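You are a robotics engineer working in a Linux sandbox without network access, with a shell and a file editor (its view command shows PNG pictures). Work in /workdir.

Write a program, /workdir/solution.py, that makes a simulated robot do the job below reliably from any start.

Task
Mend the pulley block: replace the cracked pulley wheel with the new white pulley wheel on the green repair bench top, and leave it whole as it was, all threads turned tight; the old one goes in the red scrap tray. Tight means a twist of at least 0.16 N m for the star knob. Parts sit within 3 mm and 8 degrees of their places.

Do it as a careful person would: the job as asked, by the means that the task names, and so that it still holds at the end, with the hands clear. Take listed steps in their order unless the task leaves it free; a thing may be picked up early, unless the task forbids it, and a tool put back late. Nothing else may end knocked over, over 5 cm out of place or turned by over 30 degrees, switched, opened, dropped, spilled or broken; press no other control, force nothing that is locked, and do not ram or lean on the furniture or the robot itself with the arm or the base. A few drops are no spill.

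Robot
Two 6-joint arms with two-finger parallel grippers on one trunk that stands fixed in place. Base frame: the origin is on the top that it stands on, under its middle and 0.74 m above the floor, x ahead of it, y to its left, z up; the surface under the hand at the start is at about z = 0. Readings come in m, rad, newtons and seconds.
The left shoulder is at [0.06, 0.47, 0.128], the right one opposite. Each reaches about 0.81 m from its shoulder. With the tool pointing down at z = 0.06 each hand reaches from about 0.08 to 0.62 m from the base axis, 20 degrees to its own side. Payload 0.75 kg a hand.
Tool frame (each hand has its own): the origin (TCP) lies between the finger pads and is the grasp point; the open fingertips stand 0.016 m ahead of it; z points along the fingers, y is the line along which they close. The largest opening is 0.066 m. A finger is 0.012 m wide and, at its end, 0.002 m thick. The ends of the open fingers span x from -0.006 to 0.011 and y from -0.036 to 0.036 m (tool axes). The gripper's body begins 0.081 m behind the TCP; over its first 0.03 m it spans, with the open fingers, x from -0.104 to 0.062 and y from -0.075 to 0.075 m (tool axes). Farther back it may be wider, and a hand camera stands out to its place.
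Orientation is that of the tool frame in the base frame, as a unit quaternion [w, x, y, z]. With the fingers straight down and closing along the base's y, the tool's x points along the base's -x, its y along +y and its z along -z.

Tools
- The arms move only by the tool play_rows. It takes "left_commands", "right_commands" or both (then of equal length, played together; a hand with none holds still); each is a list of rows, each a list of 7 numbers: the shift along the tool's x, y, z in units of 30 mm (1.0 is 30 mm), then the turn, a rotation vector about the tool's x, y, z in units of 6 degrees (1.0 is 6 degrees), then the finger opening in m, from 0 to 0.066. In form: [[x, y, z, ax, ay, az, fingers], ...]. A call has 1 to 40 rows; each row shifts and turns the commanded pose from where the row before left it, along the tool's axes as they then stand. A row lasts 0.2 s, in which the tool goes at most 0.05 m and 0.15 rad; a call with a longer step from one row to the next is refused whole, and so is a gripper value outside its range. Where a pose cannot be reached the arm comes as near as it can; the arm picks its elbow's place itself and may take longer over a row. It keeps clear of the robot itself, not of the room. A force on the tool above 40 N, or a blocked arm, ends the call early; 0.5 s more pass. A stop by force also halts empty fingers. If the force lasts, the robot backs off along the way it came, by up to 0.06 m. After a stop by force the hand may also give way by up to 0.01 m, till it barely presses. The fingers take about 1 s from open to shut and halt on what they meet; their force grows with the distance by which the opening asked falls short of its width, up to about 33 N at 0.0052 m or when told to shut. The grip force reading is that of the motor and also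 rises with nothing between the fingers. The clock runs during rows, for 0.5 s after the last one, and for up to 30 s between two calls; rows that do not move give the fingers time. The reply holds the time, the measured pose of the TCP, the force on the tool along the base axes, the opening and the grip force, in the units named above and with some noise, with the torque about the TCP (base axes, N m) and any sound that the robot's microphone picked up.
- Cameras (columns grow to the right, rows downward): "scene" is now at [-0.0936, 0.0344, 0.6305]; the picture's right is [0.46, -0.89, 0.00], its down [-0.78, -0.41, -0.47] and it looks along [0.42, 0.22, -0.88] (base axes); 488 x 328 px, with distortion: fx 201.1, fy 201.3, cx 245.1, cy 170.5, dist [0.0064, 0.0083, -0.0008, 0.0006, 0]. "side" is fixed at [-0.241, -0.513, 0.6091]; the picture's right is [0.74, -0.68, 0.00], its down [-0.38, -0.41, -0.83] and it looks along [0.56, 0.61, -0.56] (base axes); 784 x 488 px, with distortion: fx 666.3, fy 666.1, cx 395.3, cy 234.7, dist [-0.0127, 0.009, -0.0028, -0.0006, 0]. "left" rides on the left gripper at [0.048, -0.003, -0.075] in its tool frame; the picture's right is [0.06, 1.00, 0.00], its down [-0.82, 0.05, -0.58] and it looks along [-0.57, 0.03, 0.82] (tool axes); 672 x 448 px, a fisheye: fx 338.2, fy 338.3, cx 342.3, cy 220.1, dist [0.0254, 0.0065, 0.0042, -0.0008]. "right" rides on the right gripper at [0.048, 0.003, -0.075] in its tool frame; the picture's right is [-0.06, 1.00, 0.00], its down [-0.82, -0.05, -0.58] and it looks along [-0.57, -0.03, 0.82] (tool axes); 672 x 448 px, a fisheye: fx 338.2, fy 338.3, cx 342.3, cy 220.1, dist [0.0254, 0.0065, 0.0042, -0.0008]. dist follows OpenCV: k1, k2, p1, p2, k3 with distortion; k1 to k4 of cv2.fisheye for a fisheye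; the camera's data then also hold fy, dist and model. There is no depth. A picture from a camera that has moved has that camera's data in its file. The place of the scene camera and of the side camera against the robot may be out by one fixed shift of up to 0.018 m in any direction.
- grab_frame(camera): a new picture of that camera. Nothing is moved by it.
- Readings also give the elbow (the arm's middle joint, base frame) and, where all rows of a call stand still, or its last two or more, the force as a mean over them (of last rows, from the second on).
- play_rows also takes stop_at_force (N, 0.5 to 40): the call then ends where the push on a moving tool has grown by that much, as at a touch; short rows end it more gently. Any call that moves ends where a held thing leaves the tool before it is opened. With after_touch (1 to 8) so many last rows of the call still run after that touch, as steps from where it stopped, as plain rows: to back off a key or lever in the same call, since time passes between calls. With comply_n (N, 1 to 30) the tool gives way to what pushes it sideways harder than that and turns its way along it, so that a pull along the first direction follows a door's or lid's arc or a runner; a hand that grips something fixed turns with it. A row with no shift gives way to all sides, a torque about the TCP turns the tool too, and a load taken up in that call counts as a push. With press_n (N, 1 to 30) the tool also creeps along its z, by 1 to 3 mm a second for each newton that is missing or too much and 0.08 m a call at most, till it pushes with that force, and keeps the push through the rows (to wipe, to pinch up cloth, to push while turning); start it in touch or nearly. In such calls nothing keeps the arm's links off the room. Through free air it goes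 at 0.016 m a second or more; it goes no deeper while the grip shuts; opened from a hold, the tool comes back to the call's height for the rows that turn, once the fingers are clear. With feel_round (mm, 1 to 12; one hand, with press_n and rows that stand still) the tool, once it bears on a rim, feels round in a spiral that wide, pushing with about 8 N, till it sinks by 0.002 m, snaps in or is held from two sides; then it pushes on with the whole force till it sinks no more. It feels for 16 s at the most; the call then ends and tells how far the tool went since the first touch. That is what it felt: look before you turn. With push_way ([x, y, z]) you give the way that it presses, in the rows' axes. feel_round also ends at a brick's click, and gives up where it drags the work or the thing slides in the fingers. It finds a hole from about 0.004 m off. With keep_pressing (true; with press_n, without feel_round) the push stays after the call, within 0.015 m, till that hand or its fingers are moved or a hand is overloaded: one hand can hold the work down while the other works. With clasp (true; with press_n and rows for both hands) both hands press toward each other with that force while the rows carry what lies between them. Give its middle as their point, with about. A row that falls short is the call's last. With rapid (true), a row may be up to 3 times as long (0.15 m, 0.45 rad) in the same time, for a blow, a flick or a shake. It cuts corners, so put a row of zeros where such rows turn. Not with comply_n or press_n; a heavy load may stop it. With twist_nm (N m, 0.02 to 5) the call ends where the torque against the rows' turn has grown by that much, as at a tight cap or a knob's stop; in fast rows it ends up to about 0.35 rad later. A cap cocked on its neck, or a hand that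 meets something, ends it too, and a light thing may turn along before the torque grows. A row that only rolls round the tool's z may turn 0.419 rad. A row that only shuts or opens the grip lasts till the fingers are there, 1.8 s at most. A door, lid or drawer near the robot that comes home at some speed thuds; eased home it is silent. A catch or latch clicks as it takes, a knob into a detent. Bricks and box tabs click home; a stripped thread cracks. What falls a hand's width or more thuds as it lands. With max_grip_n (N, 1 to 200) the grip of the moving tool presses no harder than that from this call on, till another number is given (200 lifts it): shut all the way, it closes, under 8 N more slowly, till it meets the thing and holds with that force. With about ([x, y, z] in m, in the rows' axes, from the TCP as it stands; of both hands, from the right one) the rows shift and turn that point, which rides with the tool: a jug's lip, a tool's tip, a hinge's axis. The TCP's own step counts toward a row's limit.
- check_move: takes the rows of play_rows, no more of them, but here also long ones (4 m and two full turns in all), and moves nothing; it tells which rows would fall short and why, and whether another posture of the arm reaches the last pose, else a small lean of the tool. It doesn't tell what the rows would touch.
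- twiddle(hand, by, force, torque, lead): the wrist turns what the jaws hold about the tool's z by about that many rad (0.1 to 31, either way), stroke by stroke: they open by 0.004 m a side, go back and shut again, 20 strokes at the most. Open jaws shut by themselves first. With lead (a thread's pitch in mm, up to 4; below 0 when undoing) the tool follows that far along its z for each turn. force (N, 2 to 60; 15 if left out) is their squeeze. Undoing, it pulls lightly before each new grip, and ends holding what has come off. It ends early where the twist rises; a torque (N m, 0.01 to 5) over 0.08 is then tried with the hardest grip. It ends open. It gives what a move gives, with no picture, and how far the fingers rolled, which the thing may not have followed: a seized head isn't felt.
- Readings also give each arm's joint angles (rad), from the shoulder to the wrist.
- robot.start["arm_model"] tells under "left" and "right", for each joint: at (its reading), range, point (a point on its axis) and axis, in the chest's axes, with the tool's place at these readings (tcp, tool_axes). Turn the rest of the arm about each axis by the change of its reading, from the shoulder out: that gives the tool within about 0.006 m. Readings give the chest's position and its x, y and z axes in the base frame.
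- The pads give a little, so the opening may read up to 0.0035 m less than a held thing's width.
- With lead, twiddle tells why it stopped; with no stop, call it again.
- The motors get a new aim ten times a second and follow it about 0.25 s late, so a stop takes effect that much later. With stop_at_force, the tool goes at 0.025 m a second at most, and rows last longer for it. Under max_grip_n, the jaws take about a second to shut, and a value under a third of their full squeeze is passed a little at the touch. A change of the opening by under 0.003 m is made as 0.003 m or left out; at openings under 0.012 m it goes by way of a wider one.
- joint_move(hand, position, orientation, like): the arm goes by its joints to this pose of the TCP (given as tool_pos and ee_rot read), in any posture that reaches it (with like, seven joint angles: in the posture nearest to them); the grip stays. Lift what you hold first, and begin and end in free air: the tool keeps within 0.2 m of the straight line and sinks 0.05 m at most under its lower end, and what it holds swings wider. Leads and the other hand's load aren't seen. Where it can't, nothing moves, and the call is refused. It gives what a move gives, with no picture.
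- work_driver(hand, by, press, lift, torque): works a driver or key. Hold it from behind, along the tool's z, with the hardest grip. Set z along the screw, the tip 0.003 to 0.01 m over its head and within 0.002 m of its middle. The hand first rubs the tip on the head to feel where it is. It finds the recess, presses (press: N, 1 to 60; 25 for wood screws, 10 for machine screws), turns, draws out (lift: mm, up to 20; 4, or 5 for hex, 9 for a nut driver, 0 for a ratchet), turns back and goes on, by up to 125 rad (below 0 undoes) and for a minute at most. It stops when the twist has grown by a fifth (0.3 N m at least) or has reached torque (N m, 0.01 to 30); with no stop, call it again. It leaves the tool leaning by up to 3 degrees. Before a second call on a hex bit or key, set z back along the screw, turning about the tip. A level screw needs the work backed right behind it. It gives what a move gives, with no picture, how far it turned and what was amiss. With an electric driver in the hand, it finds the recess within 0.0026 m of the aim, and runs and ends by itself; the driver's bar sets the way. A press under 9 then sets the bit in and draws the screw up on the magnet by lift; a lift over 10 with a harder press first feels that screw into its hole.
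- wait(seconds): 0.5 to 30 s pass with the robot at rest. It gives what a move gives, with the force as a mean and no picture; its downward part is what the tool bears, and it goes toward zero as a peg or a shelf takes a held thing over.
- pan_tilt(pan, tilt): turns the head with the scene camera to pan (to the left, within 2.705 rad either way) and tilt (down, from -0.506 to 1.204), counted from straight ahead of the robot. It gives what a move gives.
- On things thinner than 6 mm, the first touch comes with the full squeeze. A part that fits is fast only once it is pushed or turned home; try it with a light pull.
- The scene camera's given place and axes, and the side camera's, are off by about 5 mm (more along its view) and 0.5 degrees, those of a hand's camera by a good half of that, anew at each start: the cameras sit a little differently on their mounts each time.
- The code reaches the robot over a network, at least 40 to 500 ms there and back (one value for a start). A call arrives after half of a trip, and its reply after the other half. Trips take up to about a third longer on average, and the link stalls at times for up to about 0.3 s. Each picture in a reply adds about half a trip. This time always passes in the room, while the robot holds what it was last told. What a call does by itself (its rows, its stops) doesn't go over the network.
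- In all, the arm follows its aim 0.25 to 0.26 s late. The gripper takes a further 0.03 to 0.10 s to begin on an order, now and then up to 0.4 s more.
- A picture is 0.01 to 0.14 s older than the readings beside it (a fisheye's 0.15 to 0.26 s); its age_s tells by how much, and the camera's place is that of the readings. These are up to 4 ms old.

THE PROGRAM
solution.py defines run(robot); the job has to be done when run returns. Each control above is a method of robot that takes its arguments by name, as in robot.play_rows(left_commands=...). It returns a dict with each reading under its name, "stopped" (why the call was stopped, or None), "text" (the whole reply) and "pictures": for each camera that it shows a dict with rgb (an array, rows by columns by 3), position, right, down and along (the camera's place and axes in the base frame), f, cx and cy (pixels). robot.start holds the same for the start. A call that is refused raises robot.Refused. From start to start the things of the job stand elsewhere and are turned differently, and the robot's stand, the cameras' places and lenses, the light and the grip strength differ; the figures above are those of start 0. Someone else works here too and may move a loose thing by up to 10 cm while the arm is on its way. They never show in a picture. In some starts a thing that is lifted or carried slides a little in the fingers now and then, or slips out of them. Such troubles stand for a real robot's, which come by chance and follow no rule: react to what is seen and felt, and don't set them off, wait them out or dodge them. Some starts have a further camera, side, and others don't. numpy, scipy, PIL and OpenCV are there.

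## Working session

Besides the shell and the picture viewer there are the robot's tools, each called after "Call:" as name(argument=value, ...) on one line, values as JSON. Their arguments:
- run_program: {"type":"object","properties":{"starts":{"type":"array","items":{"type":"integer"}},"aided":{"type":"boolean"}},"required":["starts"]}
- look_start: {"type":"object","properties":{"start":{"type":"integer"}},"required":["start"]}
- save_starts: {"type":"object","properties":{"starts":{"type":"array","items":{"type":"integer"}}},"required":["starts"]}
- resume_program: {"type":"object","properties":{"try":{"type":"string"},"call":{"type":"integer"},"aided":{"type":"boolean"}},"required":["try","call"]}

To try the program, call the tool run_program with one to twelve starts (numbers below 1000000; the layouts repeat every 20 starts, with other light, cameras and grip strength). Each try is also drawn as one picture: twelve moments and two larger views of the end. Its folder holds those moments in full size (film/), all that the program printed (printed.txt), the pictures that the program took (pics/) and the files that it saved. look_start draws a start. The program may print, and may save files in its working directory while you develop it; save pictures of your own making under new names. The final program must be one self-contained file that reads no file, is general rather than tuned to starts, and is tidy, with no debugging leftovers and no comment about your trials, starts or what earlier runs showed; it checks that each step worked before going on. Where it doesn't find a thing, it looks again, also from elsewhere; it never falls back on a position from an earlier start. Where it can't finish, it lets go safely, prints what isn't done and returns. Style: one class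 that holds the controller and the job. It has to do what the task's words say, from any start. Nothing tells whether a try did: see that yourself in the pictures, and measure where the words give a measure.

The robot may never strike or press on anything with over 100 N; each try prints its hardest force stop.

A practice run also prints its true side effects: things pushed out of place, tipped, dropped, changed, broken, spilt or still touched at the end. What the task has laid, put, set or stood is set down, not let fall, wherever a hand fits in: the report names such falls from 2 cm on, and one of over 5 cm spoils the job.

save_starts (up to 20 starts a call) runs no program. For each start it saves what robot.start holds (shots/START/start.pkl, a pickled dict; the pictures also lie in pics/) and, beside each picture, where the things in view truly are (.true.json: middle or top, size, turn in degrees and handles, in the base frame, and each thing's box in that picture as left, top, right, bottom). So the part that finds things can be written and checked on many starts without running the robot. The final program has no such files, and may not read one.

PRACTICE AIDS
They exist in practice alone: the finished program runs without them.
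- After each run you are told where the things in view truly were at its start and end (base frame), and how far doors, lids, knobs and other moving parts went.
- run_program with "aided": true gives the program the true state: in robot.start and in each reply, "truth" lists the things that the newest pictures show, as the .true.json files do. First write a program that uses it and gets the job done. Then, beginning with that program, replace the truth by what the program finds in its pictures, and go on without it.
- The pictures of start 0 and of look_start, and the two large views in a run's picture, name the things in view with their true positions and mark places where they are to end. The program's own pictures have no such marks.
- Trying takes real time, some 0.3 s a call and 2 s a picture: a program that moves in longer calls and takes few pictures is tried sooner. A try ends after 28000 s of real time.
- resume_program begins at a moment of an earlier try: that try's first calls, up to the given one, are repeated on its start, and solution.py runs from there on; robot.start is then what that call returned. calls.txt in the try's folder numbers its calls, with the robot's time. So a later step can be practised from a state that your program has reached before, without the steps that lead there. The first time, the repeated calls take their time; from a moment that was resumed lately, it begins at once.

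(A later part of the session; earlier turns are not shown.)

```bash
cd /workdir; ls; wc -l job.py; sed -n 1,520p job.py
```

```text
__pycache__
dev
frozen
job.py
mont.py
pics
runs
shots
solution.py
start0
view
1521 job.py
"""Mends the pulley block: takes it apart, swaps the cracked wheel and builds it up again.

Lengths are in metres and angles in radians. The world frame is the block's own: its origin lies on the bench
under the block's middle, y runs along the block and z points up. Poses are 4x4 matrices.
"""
from types import SimpleNamespace

import cv2
import numpy as np
from numpy.linalg import inv, norm, solve
from scipy.ndimage import distance_transform_edt, gaussian_filter1d, maximum_filter1d
from scipy.spatial.transform import Rotation

JOINTS = [0, 1, 3, 4, 5, 6]
# How far a joint's command lies from its reading while the joint falls, and while it rises.
LEADS = np.array([[-3, -26, -15, -2, -3, -4], [3, -3, -2, 2, 3, 4]]) * 1e-3
OPEN = 0.066
TIP = 0.016
PAD_X = 0.004
AXLE_Y = 0.0431
AXLE_TOP = 0.082
TRAY_FLOOR = 0.004
LOBE = np.pi / 3
STROKE = 5 * LOBE
# The knobs' thread: advance for each radian, and the turn from catching to seating.
LEAD = 0.0015 / (2 * np.pi)
THREAD = 6.05 * 2 * np.pi
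TIGHT = 0.3
NUDGES = 0.0015 * np.array([(0, 0), (0, 1), (0, -1), (1, 0), (-1, 0)])
# Each material's colour, and how far it strays in yellowness, greenness and log brightness.
COLOURS = dict(
    bench=((95, 126, 110), (0.09, 0.075, 0.35)), lime=((145, 160, 24), (0.35, 0.2, 0.3)),
    cradle=((62, 62, 70), (0.12, 0.08, 0.15)), black=((52, 52, 56), (0.12, 0.08, 0.15)),
    white=((220, 220, 218), (0.1, 0.08, 0.09)), brown=((135, 100, 45), (0.2, 0.15, 0.2)),
    brass=((150, 105, 35), (0.3, 0.2, 0.3)), steel=((170, 170, 175), (0.12, 0.07, 0.2)),
    red=((185, 50, 50), (0.25, 0.35, 0.3)))
MATERIALS = list(COLOURS)


def pose(shift=(0, 0, 0), turn=(0, 0, 0)):
    T = np.eye(4)
    T[:3, :3] = cv2.Rodrigues(np.array(turn, float))[0]
    T[:3, 3] = shift
    return T


def twist(T):
    return np.r_[T[:3, 3], Rotation.from_matrix(T[:3, :3]).as_rotvec()]


def apply(T, points):
    return points @ T[:3, :3].T + T[:3, 3]


def downward(place, yaw):
    """Pose of a tool that points straight down."""
    return pose(place, (0, 0, yaw)) @ np.diag([-1.0, 1, -1, 1])


def raised(T, height):
    return pose((0, 0, height)) @ T


def heading(T):
    """Yaw of a part, or of a tool that points down."""
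    return np.arctan2(-T[0, 1], T[1, 1])


def gap(A, B):
    """Shift and turn, along the world's axes, that take pose B to pose A."""
    return np.r_[A[:3, 3] - B[:3, 3], Rotation.from_matrix(A[:3, :3] @ B[:3, :3].T).as_rotvec()]


def jacobian(f, x, step=1e-6):
    r = f(x)
    return r, np.array([(f(x + e) - r) / step for e in np.eye(len(x)) * step]).T


def camera_pose(pic):
    T = pose(pic['position'])
    T[:3, :3] = Rotation.from_matrix(np.array([pic['right'], pic['down'], pic['along']]).T).as_matrix()
    return T


def project(pic, P):
    """Pixels of points given in the camera's frame."""
    d = pic['dist']
    if pic['model'] == 'fisheye':
        r = np.hypot(P[..., 0], P[..., 1]) + 1e-12
        t = np.arctan2(r, P[..., 2])
        t2 = t * t
        s = t * (1 + t2 * (d[0] + t2 * (d[1] + t2 * (d[2] + t2 * d[3])))) / r
        x, y = P[..., 0] * s, P[..., 1] * s
    else:
        a, b = P[..., 0] / P[..., 2], P[..., 1] / P[..., 2]
        r2 = a * a + b * b
        s = 1 + r2 * (d[0] + r2 * (d[1] + r2 * d[4]))
        x = a * s + 2 * d[2] * a * b + d[3] * (r2 + 2 * a * a)
        y = b * s + d[2] * (r2 + 2 * b * b) + 2 * d[3] * a * b
    return np.stack([pic['f'] * x + pic['cx'], pic['fy'] * y + pic['cy']], -1)


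def rays(pic, pixels):
    """Unit rays, in the camera's frame, through these pixels."""
    K = np.array([[pic['f'], 0, pic['cx']], [0, pic['fy'], pic['cy']], [0, 0, 1]])
    undo = cv2.fisheye.undistortPoints if pic['model'] == 'fisheye' else cv2.undistortPoints
    xy = undo(np.asarray(pixels, float).reshape(-1, 1, 2), K, np.array(pic['dist'], float)).reshape(-1, 2)
    D = np.c_[xy, np.ones(len(xy))]
    return D / norm(D, axis=1)[:, None]


def sample(image, pixels):
    grid = pixels.reshape(len(pixels), -1, 2).astype(np.float32)
    values = cv2.remap(image, grid, None, cv2.INTER_LINEAR, borderMode=cv2.BORDER_REPLICATE)
    return values.reshape(*pixels.shape[:-1], -1)


def tint(rgb):
    """Colour as yellowness, greenness and log brightness."""
    rgb = np.asarray(rgb, np.float32)
    level = rgb.mean(-1) + 20
    return np.stack([(rgb[..., 1] - rgb[..., 2]) / level, (rgb[..., 1] - rgb[..., 0]) / level,
                     0.35 * np.log(level)], -1)


TINTS = tint([colour for colour, _ in COLOURS.values()])


def looks_like(pic, material):
    """The pixels that have this material's colour."""
    return (((pic['tint'] - TINTS[MATERIALS.index(material)]) / COLOURS[material][1]) ** 2).sum(-1) < 4.5


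def balanced(pic):
    """The picture with its colour cast and exposure evened out on the bench's green."""
    rgb = pic['rgb'].astype(np.float32)
    green = (abs(tint(cv2.blur(rgb, (3, 3)))[..., :2] - [0.12, 0.27]) < [0.2, 0.14]).all(-1)
    if green.mean() > 0.03:
        rgb *= COLOURS['bench'][0] / np.median(rgb[green], 0)
    smooth = cv2.GaussianBlur(np.sqrt(rgb), (0, 0), 1.3)
    slopes = np.dstack([cv2.Sobel(smooth, -1, 1, 0, scale=1 / 8), cv2.Sobel(smooth, -1, 0, 1, scale=1 / 8)])
    return dict(pic, rgb=rgb, tint=tint(cv2.GaussianBlur(rgb, (0, 0), 0.7)), slopes=slopes)


def solid(kind, a, b, z0, z1, material, at=(0, 0, 0), edges=True, hole=0.0, bulge=0.0):
    """A box of half sides a and b, a cylinder of radius a, or a star whose six lobes stand out from radius a
    by b; from height z0 to z1. A flat one stands for an edge, which may be rounded with the radius bulge."""
    return SimpleNamespace(kind=kind, a=a, b=b, z0=z0, z1=z1, material=MATERIALS.index(material), T=pose(at),
                           edges=edges, hole=hole, bulge=bulge)


def placed(T, solids):
    return [SimpleNamespace(**{**vars(s), 'T': T @ s.T}) for s in solids]


def rings(material, *circles, at=(0, 0, 0)):
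    """Round edges, each given by its radius and height."""
    return [solid('cyl', radius, 0, z, z, material, at) for radius, z in circles]


def grown(s, margin):
    return SimpleNamespace(**{**vars(s), 'a': s.a + margin, 'b': s.b + margin * (s.kind == 'box')})


def wheel_shape(material):
    return rings(material, (0.0295, 0.0013), (0.0294, 0.0165), (0.0111, 0.0177), (0.0086, 0.0177)) + [
        solid('cyl', 0.029, 0, 0.0013, 0.0023, material, edges=False), solid('cyl', 0.023, 0, 0.002, 0.016, material, edges=False),
        solid('cyl', 0.0292, 0, 0.0155, 0.0164, material, edges=False, hole=0.0125)]


def collar_shape(material, radius):
    return rings(material, (radius, 0.0003), (radius - 0.0004, 0.008), (0.0061, 0.008)) + [
        solid('cyl', radius - 0.0004, 0, 0, 0.0079, material, edges=False, hole=0.0061)]


SHAPES = dict(
    knob=[*rings('black', (0.0105, 0)), solid('cyl', 0.0105, 0, 0, 0.014, 'black'),
          solid('star', 0.0195, 0.0013, 0.0202, 0.0202, 'black', bulge=0.0105),
          solid('star', 0.0169, 0.0013, 0.0272, 0.0272, 'black'),
          solid('star', 0.0165, 0.0013, 0.014, 0.027, 'black', edges=False),
          solid('star', 0.0188, 0.0013, 0.0182, 0.0212, 'black', edges=False)],
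    cover=[solid('cyl', 0.0061, 0, 0.008, 0.008, 'lime', (x, 0, 0)) for x in (-AXLE_Y, AXLE_Y)]
    + [solid('box', 0.09, 0.016, 0.0002, 0.008, 'lime')],
    washer=collar_shape('steel', 0.013), spacer=collar_shape('brass', 0.01),
    wheel=wheel_shape('white'), cracked=wheel_shape('brown'),
    tray=[solid('box', 0.0625, 0.0625, 0.032, 0.032, 'red'), solid('box', 0.06, 0.06, 0, TRAY_FLOOR, 'red', edges=False)]
    + [solid('box', a, b, 0, 0.0318, 'red', (x, y, 0), False) for k in (-0.061, 0.061)
       for a, b, x, y in ((0.0015, 0.0625, k, 0), (0.0625, 0.0015, 0, k))],
    plate=[solid('box', 0.0179, 0.0899, 0.018, 0.0196, 'lime')])
CRADLE = [solid('box', 0.0302, 0.1022, 0, 0.0116, 'cradle'), solid('box', 0.0265, 0.0985, 0.0116, 0.018, 'cradle')]
for _end in (-1, 1):
    CRADLE += [solid('box', 0.0112, 0.0093, 0, 0.0047, 'cradle', (0, 0.115 * _end, 0)),
               solid('cyl', 0.0045, 0, 0.0047, 0.006, 'white', (0, 0.115 * _end, 0), False)]
    SHAPES['plate'] += [solid('cyl', 0.004, 0, 0.02, 0.054, 'steel', (0, 0.081 * _end, 0), False),
                        solid('cyl', 0.01, 0, 0.02, 0.028, 'brass', (0, AXLE_Y * _end, 0), False),
                        solid('cyl', 0.0049, 0, 0.028, 0.081, 'steel', (0, AXLE_Y * _end, 0)),
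                        *rings('steel', (0.0041, AXLE_TOP), (0.005, 0.0811), at=(0, AXLE_Y * _end, 0))]
FACES = {kind: solids[-1] for kind, solids in SHAPES.items()}
FACES['knob'] = solid('star', 0.019, 0.0013, 0, 0.026, 'black')
FACES['tray'] = solid('box', 0.0625, 0.0625, 0, 0.026, 'red')
YAW_SEARCH = dict(knob=(LOBE / 2, 0.075), cover=(0.06, 0.012), tray=(0.06, 0.02))


def grip_on(opening, width, height=0.018, offset=PAD_X, symmetry=np.pi / 12):
    """How a part is taken: across its own y, the TCP this high over its foot and this far off its axis."""
    return SimpleNamespace(opening=opening, width=width, symmetry=symmetry,
                           tool=downward((0, 0, height), 0) @ pose((-offset, 0, 0)))


GRIPS = dict(knob=grip_on(0.05, 0.0347, 0.024, 0, np.pi / 3), washer=grip_on(0.042, 0.0252, 0.0185),
             cover=grip_on(0.048, 0.0312, symmetry=np.pi), spacer=grip_on(0.036, 0.0192),
             wheel=grip_on(OPEN, 0.0562), cracked=grip_on(OPEN, 0.0562))


def cast(solids, origin, D):
    """Distance to, and index of, the first solid on each ray; index -1 is the bench."""
    with np.errstate(all='ignore'):
        best = np.where(D[:, 2] < 0, -origin[2] / D[:, 2], 9.0)
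        who = np.full(len(D), -1)
        for i, s in enumerate(solids):
            o, d = (origin - s.T[:3, 3]) @ s.T[:3, :3], D @ s.T[:3, :3]
            slabs = [(2, s.z0, s.z1)] + ([(0, -s.a, s.a), (1, -s.b, s.b)] if s.kind == 'box' else [])
            near, far = -np.inf, np.inf
            for k, low, high in slabs:
                t0, t1 = (low - o[k]) / d[:, k], (high - o[k]) / d[:, k]
                near, far = np.maximum(near, np.minimum(t0, t1)), np.minimum(far, np.maximum(t0, t1))
            if s.kind == 'star':
                levels = (np.linspace(s.z0, s.z1, 4)[:, None] - o[2]) / d[:, 2]
                near = np.where(covers(s, o + levels[..., None] * d), levels, np.inf).min(0)
                far = near + 1e-4
            elif s.kind == 'cyl':
                A, B = d[:, 0] ** 2 + d[:, 1] ** 2, d[:, :2] @ o[:2]
                root = np.sqrt(B * B - A * (o[:2] @ o[:2] - s.a ** 2))
                near, far = np.maximum(near, (-B - root) / A), np.minimum(far, (-B + root) / A)
            hit = (near < far) & (near > 0) & (near < best)
            best = np.where(hit, near, best)
            who[hit] = i
    return best, who


def shadow(pic, camera, solids):
    """The pixels that these solids cover."""
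    rows, columns = pic['rgb'].shape[:2]
    grid = np.mgrid[1.5:rows:4, 1.5:columns:4][::-1]
    who = cast(solids, camera[:3, 3], rays(pic, grid.reshape(2, -1).T) @ camera[:3, :3].T)[1]
    return np.kron(who.reshape(grid.shape[1:]) >= 0, np.ones((4, 4), bool))[:rows, :columns]


def outline(s, eye, step=0.0015):
    """Points on a solid's edges as seen from the eye, and the edges' directions there: a box's twelve edges
    but the short ones, the rim of a flat round solid, or the two sides of a tall one."""
    o = (eye - s.T[:3, 3]) @ s.T[:3, :3]
    if s.kind != 'box' and s.z0 == s.z1:
        angle = np.linspace(0, 2 * np.pi, max(30, int(6.28 * s.a / step)), endpoint=False)
        slope = np.arctan((s.a - o[0] * np.cos(angle) - o[1] * np.sin(angle)) / (o[2] - s.z1)).clip(-0.7, 0.7)
        radius, z = s.a + s.bulge * (np.cos(slope) - 1), s.z1 + s.bulge * np.sin(slope)
        rim, ahead = (np.c_[(radius + s.b * np.cos(6 * t))[:, None] * np.c_[np.cos(t), np.sin(t)], z]
                      for t in (angle, angle + 1e-4))
        return apply(s.T, rim), (ahead - rim) / norm(ahead - rim, axis=1)[:, None] @ s.T[:3, :3].T
    if s.kind == 'box':
        corners = np.array([(-1, -1), (1, -1), (1, 1), (-1, 1)]) * [s.a, s.b]
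        lines = [((*corners[k - 1], z), (*corners[k], z)) for k in range(4) for z in {s.z0, s.z1}]
    else:
        sides = np.arctan2(o[1], o[0]) + np.array([-1, 1]) * np.arccos(min(s.a / np.hypot(*o[:2]), 1))
        corners, lines = s.a * np.c_[np.cos(sides), np.sin(sides)], []
    lines += [((*c, s.z0), (*c, s.z1)) for c in corners if s.z1 - s.z0 > 0.005]
    points, tangents = [], []
    for start, end in np.array(lines):
        length = norm(end - start)
        along = np.linspace(0.002, length - 0.002, max(2, int(length / (1.3 * step))))[:, None]
        points.append(start + along * (end - start) / length)
        tangents.append(np.tile((end - start) / length, (len(along), 1)))
    return apply(s.T, np.vstack(points)), np.vstack(tangents) @ s.T[:3, :3].T


def normals(pic, camera, points, tangents):
    """Pixels of edge points, and the edges' normals in the picture."""
    into = inv(camera)
    pixels = project(pic, apply(into, points))
    along = project(pic, apply(into, points + 1e-4 * tangents)) - pixels
    return pixels, along[:, ::-1] * [1, -1] / (norm(along, axis=1)[:, None] + 1e-12)


def profiles(pic, pixels, normal, offsets):
    """The picture's colours across edge points."""
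    across = pixels[:, None, None] + offsets[None, :, None, None] * normal[:, None, None]
    along = np.array([-1.5, 0, 1.5])[None, None, :, None] * (normal[:, ::-1] * [1, -1])[:, None, None]
    return sample(pic['rgb'].astype(np.float32), across + along).mean(2)


def refine_edge(colours, offsets, index):
    """Offset of the steepest colour step near each index, and whether there is one."""
    row = np.arange(len(index))
    step = colours[row, index + 5] - colours[row, index - 5]
    slope = gaussian_filter1d(np.einsum('nsk,nk->ns', colours, step), 1.5, axis=1, order=1)
    peak = np.where(abs(np.arange(len(offsets)) - index[:, None]) <= 4, slope, -1e9).argmax(1)
    a, b, c = slope[row, peak - 1], slope[row, peak], slope[row, peak + 1]
    return offsets[peak] + 0.25 * (a - c) / np.minimum(a - 2 * b + c, -1e-6), (b >= a) & (b >= c)


def match_edges(pic, camera, solids, wanted, reach, hidden):
    """Finds in the picture the visible edges of the solids with the wanted indices."""
    eye = camera[:3, 3]
    found = [(*outline(solids[i], eye), i) for i in wanted if solids[i].edges]
    points, tangents = np.vstack([f[0] for f in found]), np.vstack([f[1] for f in found])
    owner = np.concatenate([np.full(len(f[0]), f[2]) for f in found])
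    pixels, normal = normals(pic, camera, points, tangents)
    keep = inside(pixels, hidden)
    if keep.sum() < 8:
        return None
    points, owner, pixels, normal = points[keep], owner[keep], pixels[keep], normal[keep]
    beside = pixels + np.array([-2.5, -0.3, 0.3, 2.5])[:, None, None] * normal
    depth, who = (v.reshape(4, -1) for v in cast(solids, eye, rays(pic, beside) @ camera[:3, :3].T))
    material = np.array([s.material for s in solids] + [0])[who]
    distance = norm(points - eye, axis=1)
    keep = ((who[1:3] == owner) & (abs(depth[1:3] - distance) < 0.003)).any(0) & (depth[1:3].min(0) > distance - 0.003)
    keep &= (material[0] == material[1]) & (material[1] != material[2]) & (material[2] == material[3])
    if keep.sum() < 8:
        return None
    points, pixels, normal = points[keep], pixels[keep], normal[keep]
    before, after = TINTS[material[1, keep]][:, None], TINTS[material[2, keep]][:, None]
    offsets = np.arange(-reach - 4, reach + 4.01, 0.5)
    colours = profiles(pic, pixels, normal, offsets)
    tints, step = tint(colours), after - before
    rise = 7 * gaussian_filter1d((tints * step).sum(2) / (step * step).sum(2), 2.0, axis=1, order=1)
    odd = sum(norm((np.roll(tints, k, 1) - t) * [1, 1, 0.5], axis=2) for k, t in ((6, before), (-6, after)))
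    score = np.minimum(rise, 0.8) * np.exp(-0.5 * (offsets / (reach + 1)) ** 2 - (odd / 0.9) ** 2) + 1e-3 * rise
    score[:, :8] = score[:, -8:] = -1
    offset, good = refine_edge(colours, offsets, score.argmax(1))
    good &= score.max(1) > 0.12
    return SimpleNamespace(points=points[good], normal=normal[good], tried=len(points),
                           pixels=(pixels + offset[:, None] * normal)[good])


def misfit(pic, camera, points, edges):
    return ((project(pic, apply(inv(camera), points)) - edges.pixels) * edges.normal).sum(1)


def robust_step(residuals, x, prior, scale):
    """Gauss-Newton steps on edge residuals; gives the parameters, their information and the residuals."""
    for _ in range(4):
        r, J = jacobian(residuals, x)
        weight = 1.3 / (1 + (r / scale) ** 2)
        information = J.T @ (J * weight[:, None])
        x = x - solve(information + prior, J.T @ (weight * r) + prior @ x)
    return x, information, residuals(x)


def inside(pixels, hidden):
    """Which pixels lie in the picture and are not hidden."""
    size = np.array(hidden.shape[::-1])
    column, row = np.moveaxis(pixels.clip(0, size - 1).astype(int), -1, 0)
    return ((pixels > 4) & (pixels < size - 5)).all(-1) & ~hidden[row, column]


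def rims(own, others, eye):
    """The points on the edges of these solids that the eye can see, and the edges' directions there."""
    points, tangents = map(np.vstack, zip(*(outline(s, eye) for s in own if s.edges)))
    distance = norm(points - eye, axis=1)
    seen = cast(own + others, eye, (points - eye) / distance[:, None])[0] > distance - 0.0008
    return points[seen], tangents[seen]


def edge_scores(view, solids, T, poses):
    """How much of their outline the solids show in the picture at each of these poses near T."""
    points, tangents = rims(solids, placed(inv(T), view.solids), apply(inv(T), view.camera[:3, 3]))
    if len(points) < 10:
        return np.zeros(len(poses))
    step = 1 + len(points) // 120
    into = inv(view.camera) @ poses
    pixels, ahead = (project(view.pic, np.einsum('gjk,nk->gnj', into[:, :3, :3], p[::step]) + into[:, None, :3, 3])
                     for p in (points, points + 1e-4 * tangents))
    along = (ahead - pixels) / (norm(ahead - pixels, axis=-1, keepdims=True) + 1e-12)
    slopes = np.stack([sample(view.pic['slopes'][..., k:k + 3], pixels) for k in (0, 3)], -1)
    across, lengthwise = (norm(np.einsum('gnck,gnk->gnc', slopes, d), axis=-1) for d in (along[..., ::-1] * [1, -1], along))
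    strength = np.tanh(((across - 1.5 * lengthwise) / 0.6).clip(0))
    return np.where(inside(pixels, view.hidden), strength, 0.2).mean(1)


def match_rims(view, own, reach):
    """Finds, for each visible edge point of these solids, the strongest colour step near it."""
    points, tangents = rims(own, view.solids, view.camera[:3, 3])
    pixels, normal = normals(view.pic, view.camera, points, tangents)
    keep = inside(pixels, view.hidden)
    if keep.sum() < 10:
        return None
    points, pixels, normal = points[keep], pixels[keep], normal[keep]
    offsets = np.arange(-reach - 4, reach + 4.01, 0.5)
    colours = profiles(view.pic, pixels, normal, offsets)
    slope = 2 * norm(gaussian_filter1d(np.sqrt(colours), 1.5, axis=1, order=1), axis=2)
    score = (slope * np.exp(-0.5 * (offsets / reach) ** 2))[:, 8:-8]
    offset, good = refine_edge(colours, offsets, score.argmax(1) + 8)
    good &= score.max(1) > 0.3
    return SimpleNamespace(points=points[good], normal=normal[good], tried=len(points),
                           pixels=(pixels + offset[:, None] * normal)[good])


def coloured(view, material, radius, centre):
    """Which of the visible points on a level circle have this material's colour."""
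    points = rims(rings(material, (radius, 0), at=centre), view.solids, view.camera[:3, 3])[0]
    pixels = project(view.pic, apply(inv(view.camera), points))
    column, row = pixels[inside(pixels, view.hidden)].astype(int).T
    return looks_like(view.pic, material)[row, column]


def poses_about(T, spans, steps):
    """T, and a lattice of poses shifted and turned along its own axes."""
    lattice = np.stack(np.meshgrid(*(np.arange(-round(span / step), round(span / step) + 1) * step
                                     for span, step in zip(spans, steps))), -1).reshape(-1, 6)
    moves = np.tile(np.eye(4), (len(lattice) + 1, 1, 1))
    moves[1:, :3, 3], moves[1:, :3, :3] = lattice[:, :3], Rotation.from_rotvec(lattice[:, 3:]).as_matrix()
    return T @ moves


def fit_rims(view, solids, T, spread):
    """The pose near T at which the solids' edges lie on the picture's, and the share of them that do."""
    x, prior = np.zeros(6), np.diag(np.maximum(spread, 1e-6) ** -2.0)
    for reach in (2.5, 2, 1.5):
        now = T @ pose(x[:3], x[3:])
        edges = match_rims(view, placed(now, solids), reach)
        if edges is None or len(edges.points) < 12:
            return T, 0.0
        points = apply(inv(now), edges.points)
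        x, _, r = robust_step(lambda v: misfit(view.pic, view.camera, apply(T @ pose(v[:3], v[3:]), points), edges),
                              x, prior, 0.3 * reach)
    return T @ pose(x[:3], x[3:]), (abs(r) < 0.9).sum() / max(30, edges.tried)


def best_pose(view, solids, T, spans, steps, spread):
    """Tries a lattice of poses about T, and fits the best of them to the picture."""
    poses = poses_about(T, spans, steps)
    scores = np.concatenate([edge_scores(view, solids, T, chunk) for chunk in np.array_split(poses, 1 + len(poses) // 2000)])
    return fit_rims(view, solids, poses[scores.argmax()], np.array(spread))


def from_above(pic, camera, image, points):
    """The image's values at these points of the world; 0 outside the picture."""
    seen = apply(inv(camera), points)
    pixels = np.where(seen[..., 2:] > 0.3 * norm(seen, axis=-1, keepdims=True), project(pic, seen), -9)
    return cv2.remap(image.astype(np.float32), pixels.astype(np.float32), None, cv2.INTER_LINEAR)


def square_grid(centre, half, cell):
    n = int(half / cell)
    x, y = np.mgrid[-n:n + 1, -n:n + 1] * cell
    return np.stack([x, y, 0 * x], -1) + centre


def covers(s, points, margin=0.0):
    """Which of these points, in its part's frame, lie over the solid."""
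    x, y = points[..., 0], points[..., 1]
    if s.kind == 'box':
        return (abs(x) < s.a + margin) & (abs(y) < s.b + margin)
    lobes = s.b * np.cos(6 * np.arctan2(y, x)) if s.kind == 'star' else 0
    return (np.hypot(x, y) < s.a + lobes + margin) & (np.hypot(x, y) >= s.hole - margin)


def sightings(pic, camera, hidden, face, centre, half, floor=0.0, count=3):
    """Scores (2 at best) and poses of the likeliest places for a level face of this shape and colour."""
    cell = 0.0025 if face.a > 0.05 else 0.0012
    own, bench = looks_like(pic, MATERIALS[face.material]), looks_like(pic, 'bench')
    grid = square_grid((*centre[:2], floor + face.z1), half + face.a + 0.02, cell)
    within = from_above(pic, camera, (2.0 * own - 1) * ~hidden, grid)
    around = from_above(pic, camera, (0.3 + 0.7 * bench - 1.3 * own) * ~hidden, grid)
    band = 0.004 + 0.25 * face.a
    patch = square_grid((0, 0, 0), np.hypot(face.a, face.b) + band, cell)
    yaws = np.radians(np.arange(0, 180 if face.a > face.b else 90, 5)) if face.kind == 'box' else [0.0]
    scores = []
    for yaw in yaws:
        turned = patch @ pose(turn=(0, 0, yaw))[:3, :3]
        body, rim = covers(face, turned), covers(face, turned, band) & ~covers(face, turned, 0.001)
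        scores.append(sum(cv2.filter2D(image, -1, (kernel / kernel.sum()).astype(np.float32), borderType=0)
                          for image, kernel in ((within, body), (around, rim))))
    best, turn, found = np.max(scores, 0), np.argmax(scores, 0), []
    for _ in range(count):
        peak = np.unravel_index(best.argmax(), best.shape)
        found.append((float(best[peak]), pose((*grid[peak][:2], floor), (0, 0, yaws[turn[peak]]))))
        best[norm(grid - grid[peak], axis=-1) < face.a] = -2
    return found


def tops(solids):
    """Points on the upper faces of solids."""
    points = []
    for s in (s for s in solids if s.z1 > s.z0):
        x, y = np.meshgrid(*(np.linspace(-r, r, 3 + int(r / 0.003)) for r in ((s.a, s.b) if s.kind == 'box' else (s.a + s.b,) * 2)))
        top = np.stack([x, y, 0 * x + s.z1], -1).reshape(-1, 3)
        points.append(apply(s.T, top[covers(s, top, 0.001)]))
    return np.vstack(points)


def hand_clearance(T, opening, points):
    """Least sideways distance of the hand from those points that reach higher than its fingertips."""
    x, y, z = apply(inv(T), points).T
    up = TIP + 0.006 - z
    fingers = opening / 2 + np.interp(up, [0.005, 0.03, 0.055], [0.002, 0.015, 0.042])
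    boxes = ((0, -0.001 - 0.36 * up.clip(0, 0.1), 0.01 + 0.18 * up.clip(0, 0.1), fingers),
             (0.076, 0.02, 0.075, 0.025), (0.094, -0.104, 0.062, 0.075))
    return min(np.hypot(np.maximum(back - x, x - front).clip(0), (abs(y) - side).clip(0))[up > foot].min(initial=1)
               for foot, back, front, side in boxes)


def part_clearance(T, kind, points):
    """Least sideways distance of a part from those points that reach higher than its foot."""
    x, y, z = apply(inv(T), points).T
    face = FACES[kind]
    if face.kind == 'box':
        return np.hypot((abs(x) - face.a).clip(0), (abs(y) - face.b).clip(0))[z > -0.006].min(initial=1)
    return np.hypot(x, y)[z > -0.006].min(initial=1) - face.a - face.b


def slack(part):
    """How far a held part can slide down before it leaves the fingers."""
    return max(FACES[part.kind].z1 + TIP - part.in_hand[2, 3], 0.004)


def finger_edges(width):
    """Points on the fingers' outline near the tips, and its directions, in the tool's frame."""
    points, tangents = [], []
    for s in (-1, 1):
```

```bash
cd /workdir; cat dev/drop.py; cat solution.py; cat dev/exp3.py
```

```text
"""practice only: opens the fingers in mid-carry to exercise the recovery"""
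from exp3 import *
class Dropper(Spy):
    plan=None
    def play_rows(s,**a):
        key=next(k for k in a if 'commands' in k);rows=a[key]
        if s.plan is not None and s.armed():
            n=len([r for r in rows if any(abs(x)>1e-9 for x in r[:6])])
            if s.plan<n:
                k=s.plan;s.plan=None;w=min(0.066,s.j.arms[key[:-9]].width+0.009)
                a[key]=[list(r) for r in rows[:k]]+[[*r[:6],w] for r in (list(rows[k:k+3])+[[0]*7]*3)[:3]]
                r=dict(Spy.__getattr__(s,'play_rows')(**a));r['stopped']='stopped: the held thing left the tool (test)';r[key[:-9]+'_width']=0.0
                return r
            s.plan-=n
        return Spy.__getattr__(s,'play_rows')(**a)
    def armed(s):
        names=[sys._getframe(k).f_code.co_name for k in range(2,9)]
        return any(a.held for a in s.j.arms.values()) and ('rise' in names or 'travel' in names) and 'rest' not in names
def dsetup(robot,cls=X):
    robot=Dropper(robot);j=cls(robot);j.t0=time.time();robot.j=j;return j
import sys; sys.path[:0]=['/workdir/frozen']
import job
sys.path[1:1]=['/workdir/dev']
from drop import *
def run(robot):
    j=dsetup(robot);rng=np.random.default_rng(int(abs(robot.start['left_tool_pos'][0])*1e4));j.persist(j.prepare);a=j.main
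    for _,step,part in j.steps()[:7]:
        try:
            j.get(a,part)
            T=j.free_spot(part,[a]);j.robot.plan=int(rng.integers(0,4));k=j.robot.plan
            j.travel(a,raised(T,0.04)@GRIPS[part.kind].tool)
        except RuntimeError as e: j.p('DROP',part.label,k,e)
        try:
            j.free_hands();j.search(part);j.p('RESULT found',part.label,part.seated,part.T[:3,3]*1e3)
        except RuntimeError as e:
            j.p('RESULT missing',part.label,e);part.lost=True
        j.call_on(None);j.overview(0,1.1,j.world);pickle.dump(state(j),open(f'state{j.robot.n:03d}.pkl','wb'))
        j.p('truth',[(t['name'],np.round(apply(j.base(a),np.array(t['centre']))*1e3).tolist(),t['tilt']) for t in j.robot.truth if NAMES[part.kind] in t['name'] and 'centre' in t])
        if part.seated: j.lay_aside(part)
from dbg import *
import time,job
NAMES=dict(knob='star knob',washer='thick washer',cover='cover plate',wheel='white pulley',cracked='cracked',tray='scrap tray',spacer='spacer')
_bp=job.best_pose;_fr=job.fit_rims
SH=[]
def fr(*a):
    r=_fr(*a);SH.append(round(float(r[1]),2));return r
job.fit_rims=fr
def sh():
    r=SH[:];SH.clear();return r
class X(PulleyMender):
    def p(j,*a): print(' ',j.robot.n,*a,file=j.robot.log2,flush=True)
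    def snap(j,a):
        raw=j.robot.grab_frame(camera=a.name)['pictures'][a.name];tag=':'.join(f for f in (sys._getframe(k).f_code.co_name for k in (2,3,4,5)))
        pickle.dump(dict(pic=raw,state={k:v for k,v in state(j).items() if k not in('spots','clutter')},tag=tag,arm=a.name,truth=j.robot.truth),open(f'look{j.robot.n:03d}.pkl','wb'))
        return balanced(raw)
    def persist(j,step,*part):
        super().persist(step,*part);j.done=getattr(j,'done',-1)+1
        pickle.dump(state(j),open(f'state{j.robot.n:03d}.pkl','wb'));j.p('CHECKPOINT',j.done,step.__name__,[p.label for p in part],'clock',j.reply['clock'],'wall',round(time.time()-j.t0))
    def play(j,a,commands,*k,**o):
        q0=a.q;lead=j.leads(a,j.tool(a));c0=j.inverse(a,a.command,a.q)
        try: return super().play(a,commands,*k,**o)
        finally:
            path=[];q=q0
            for C in commands:
                q=j.inverse(a,C,q if q is not None else a.q);path.append(q)
            tag=':'.join(sys._getframe(i).f_code.co_name for i in (1,2,3))
            pickle.dump(dict(n=j.robot.n,arm=a.name,q0=q0,c0=c0,path=path,q=a.q,lead=lead,tag=tag,held=a.held and a.held.kind,F=j.reply[a.name+'_force'],M=j.reply[a.name+'_ft_torque'],tool=j.tool(a),still=k[0] if k else o.get('still',2),w=a.width,t=j.reply['clock']),j.robot.jl);j.robot.jl.flush()
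    def show(j,a,tag=''): j.p(tag,'tcp',j.tool(a)[:3,3]*1e3,'w',a.width,'F',j.reply[a.name+'_force'],'q6',round(a.q[5],2))
    def see_block(j,a,pic):
        b=j.tool(a);ok=super().see_block(a,pic);j.p('block',a.name,ok,gap(j.tool(a),b)*1e3);return ok
    def see_plate(j,a):
        v=super().see_plate(a);j.p('plate',twist(j.parts['plate'].T)[[0,1,5]]*1e3,sh());return v
    def see_held(j,a):
        b=a.held.in_hand;v=super().see_held(a);j.p('held',a.held.label,a.held.in_hand[:3,3]*1e3,'change',twist(inv(b)@a.held.in_hand)*1e3,'foot',j.where(a.held)[:3,3]*1e3,sh());return v
    def locate(j,a,p,*k):
        b=p.T;ok=super().locate(a,p,*k);j.p('locate',p.label,ok,p.T[:3,3]*1e3,'change',gap(p.T,b)[[0,1,2,5]]*1e3,sh());return ok
    def is_bare(j,*a):
        r=super().is_bare(*a)
        if not r: j.p('NOT BARE')
        return r
    def search(j,p): j.p('SEARCH',p.label);super().search(p)
    def lose(j,a): j.p('LOST',a.held.label,j.where(a.held)[:3,3]*1e3,j.reply['stopped']);return super().lose(a)
    def free_hands(j): j.p('FREE HANDS');super().free_hands()
    def set_down(j,a,T):
        super().set_down(a,T);j.show(a,'set down %.1f'%((j.where(a.held)[2,3]-T[2,3])*1e3))
    def thread_on(j,a,T,n):
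        super().thread_on(a,T,n);j.show(a,'threaded %.1f %s'%((AXLE_TOP-j.where(a.held)[2,3])*1e3,n*1e3))
    def fit(j,a): super().fit(a);j.p('seat share',sh())
    def close_on(j,a,p):
        try: super().close_on(a,p)
        finally: j.show(a,'gripped %s %s'%(p.label,None if p.in_hand is None else p.in_hand[:3,3]*1e3))
    def is_fast(j,a):
        z=j.tool(a)[2,3];m=j.move
        def mv(*k,**o): e=m(*k,**o);j.p('pull error',round(e[2]*1e3,1),'F',j.force(a));return e
        j.move=mv
        try: r=super().is_fast(a)
        finally: del j.move
        j.p('fast',r);return r
    def stroke(j,a,p,angle,**o):
        r=super().stroke(a,p,angle,**o);j.p('stroke %.2f'%angle,r,'turns %.2f'%(p.thread/6.283),'off',(j.tool(a)[:3,3]-(p.T@GRIPS['knob'].tool)[:3,3])*1e3,'w',a.width,'Fz',j.force(a),'Tz',j.torque(a));return r
def setup(robot,cls=X):
    robot=Spy(robot);j=cls(robot);j.t0=time.time();return j
def resume(robot,path,cls=X):
    n=int(path[-7:-4]);robot=Spy(robot,n);j=cls.__new__(cls);vars(j).update(pickle.load(open('/workdir/runs/'+path,'rb')));j.robot=robot;j.t0=time.time();return j
def go_on(j,last=99):
    for _,step,part in j.steps()[j.done:last]: j.persist(step,part)
    j.call_on(None)
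```

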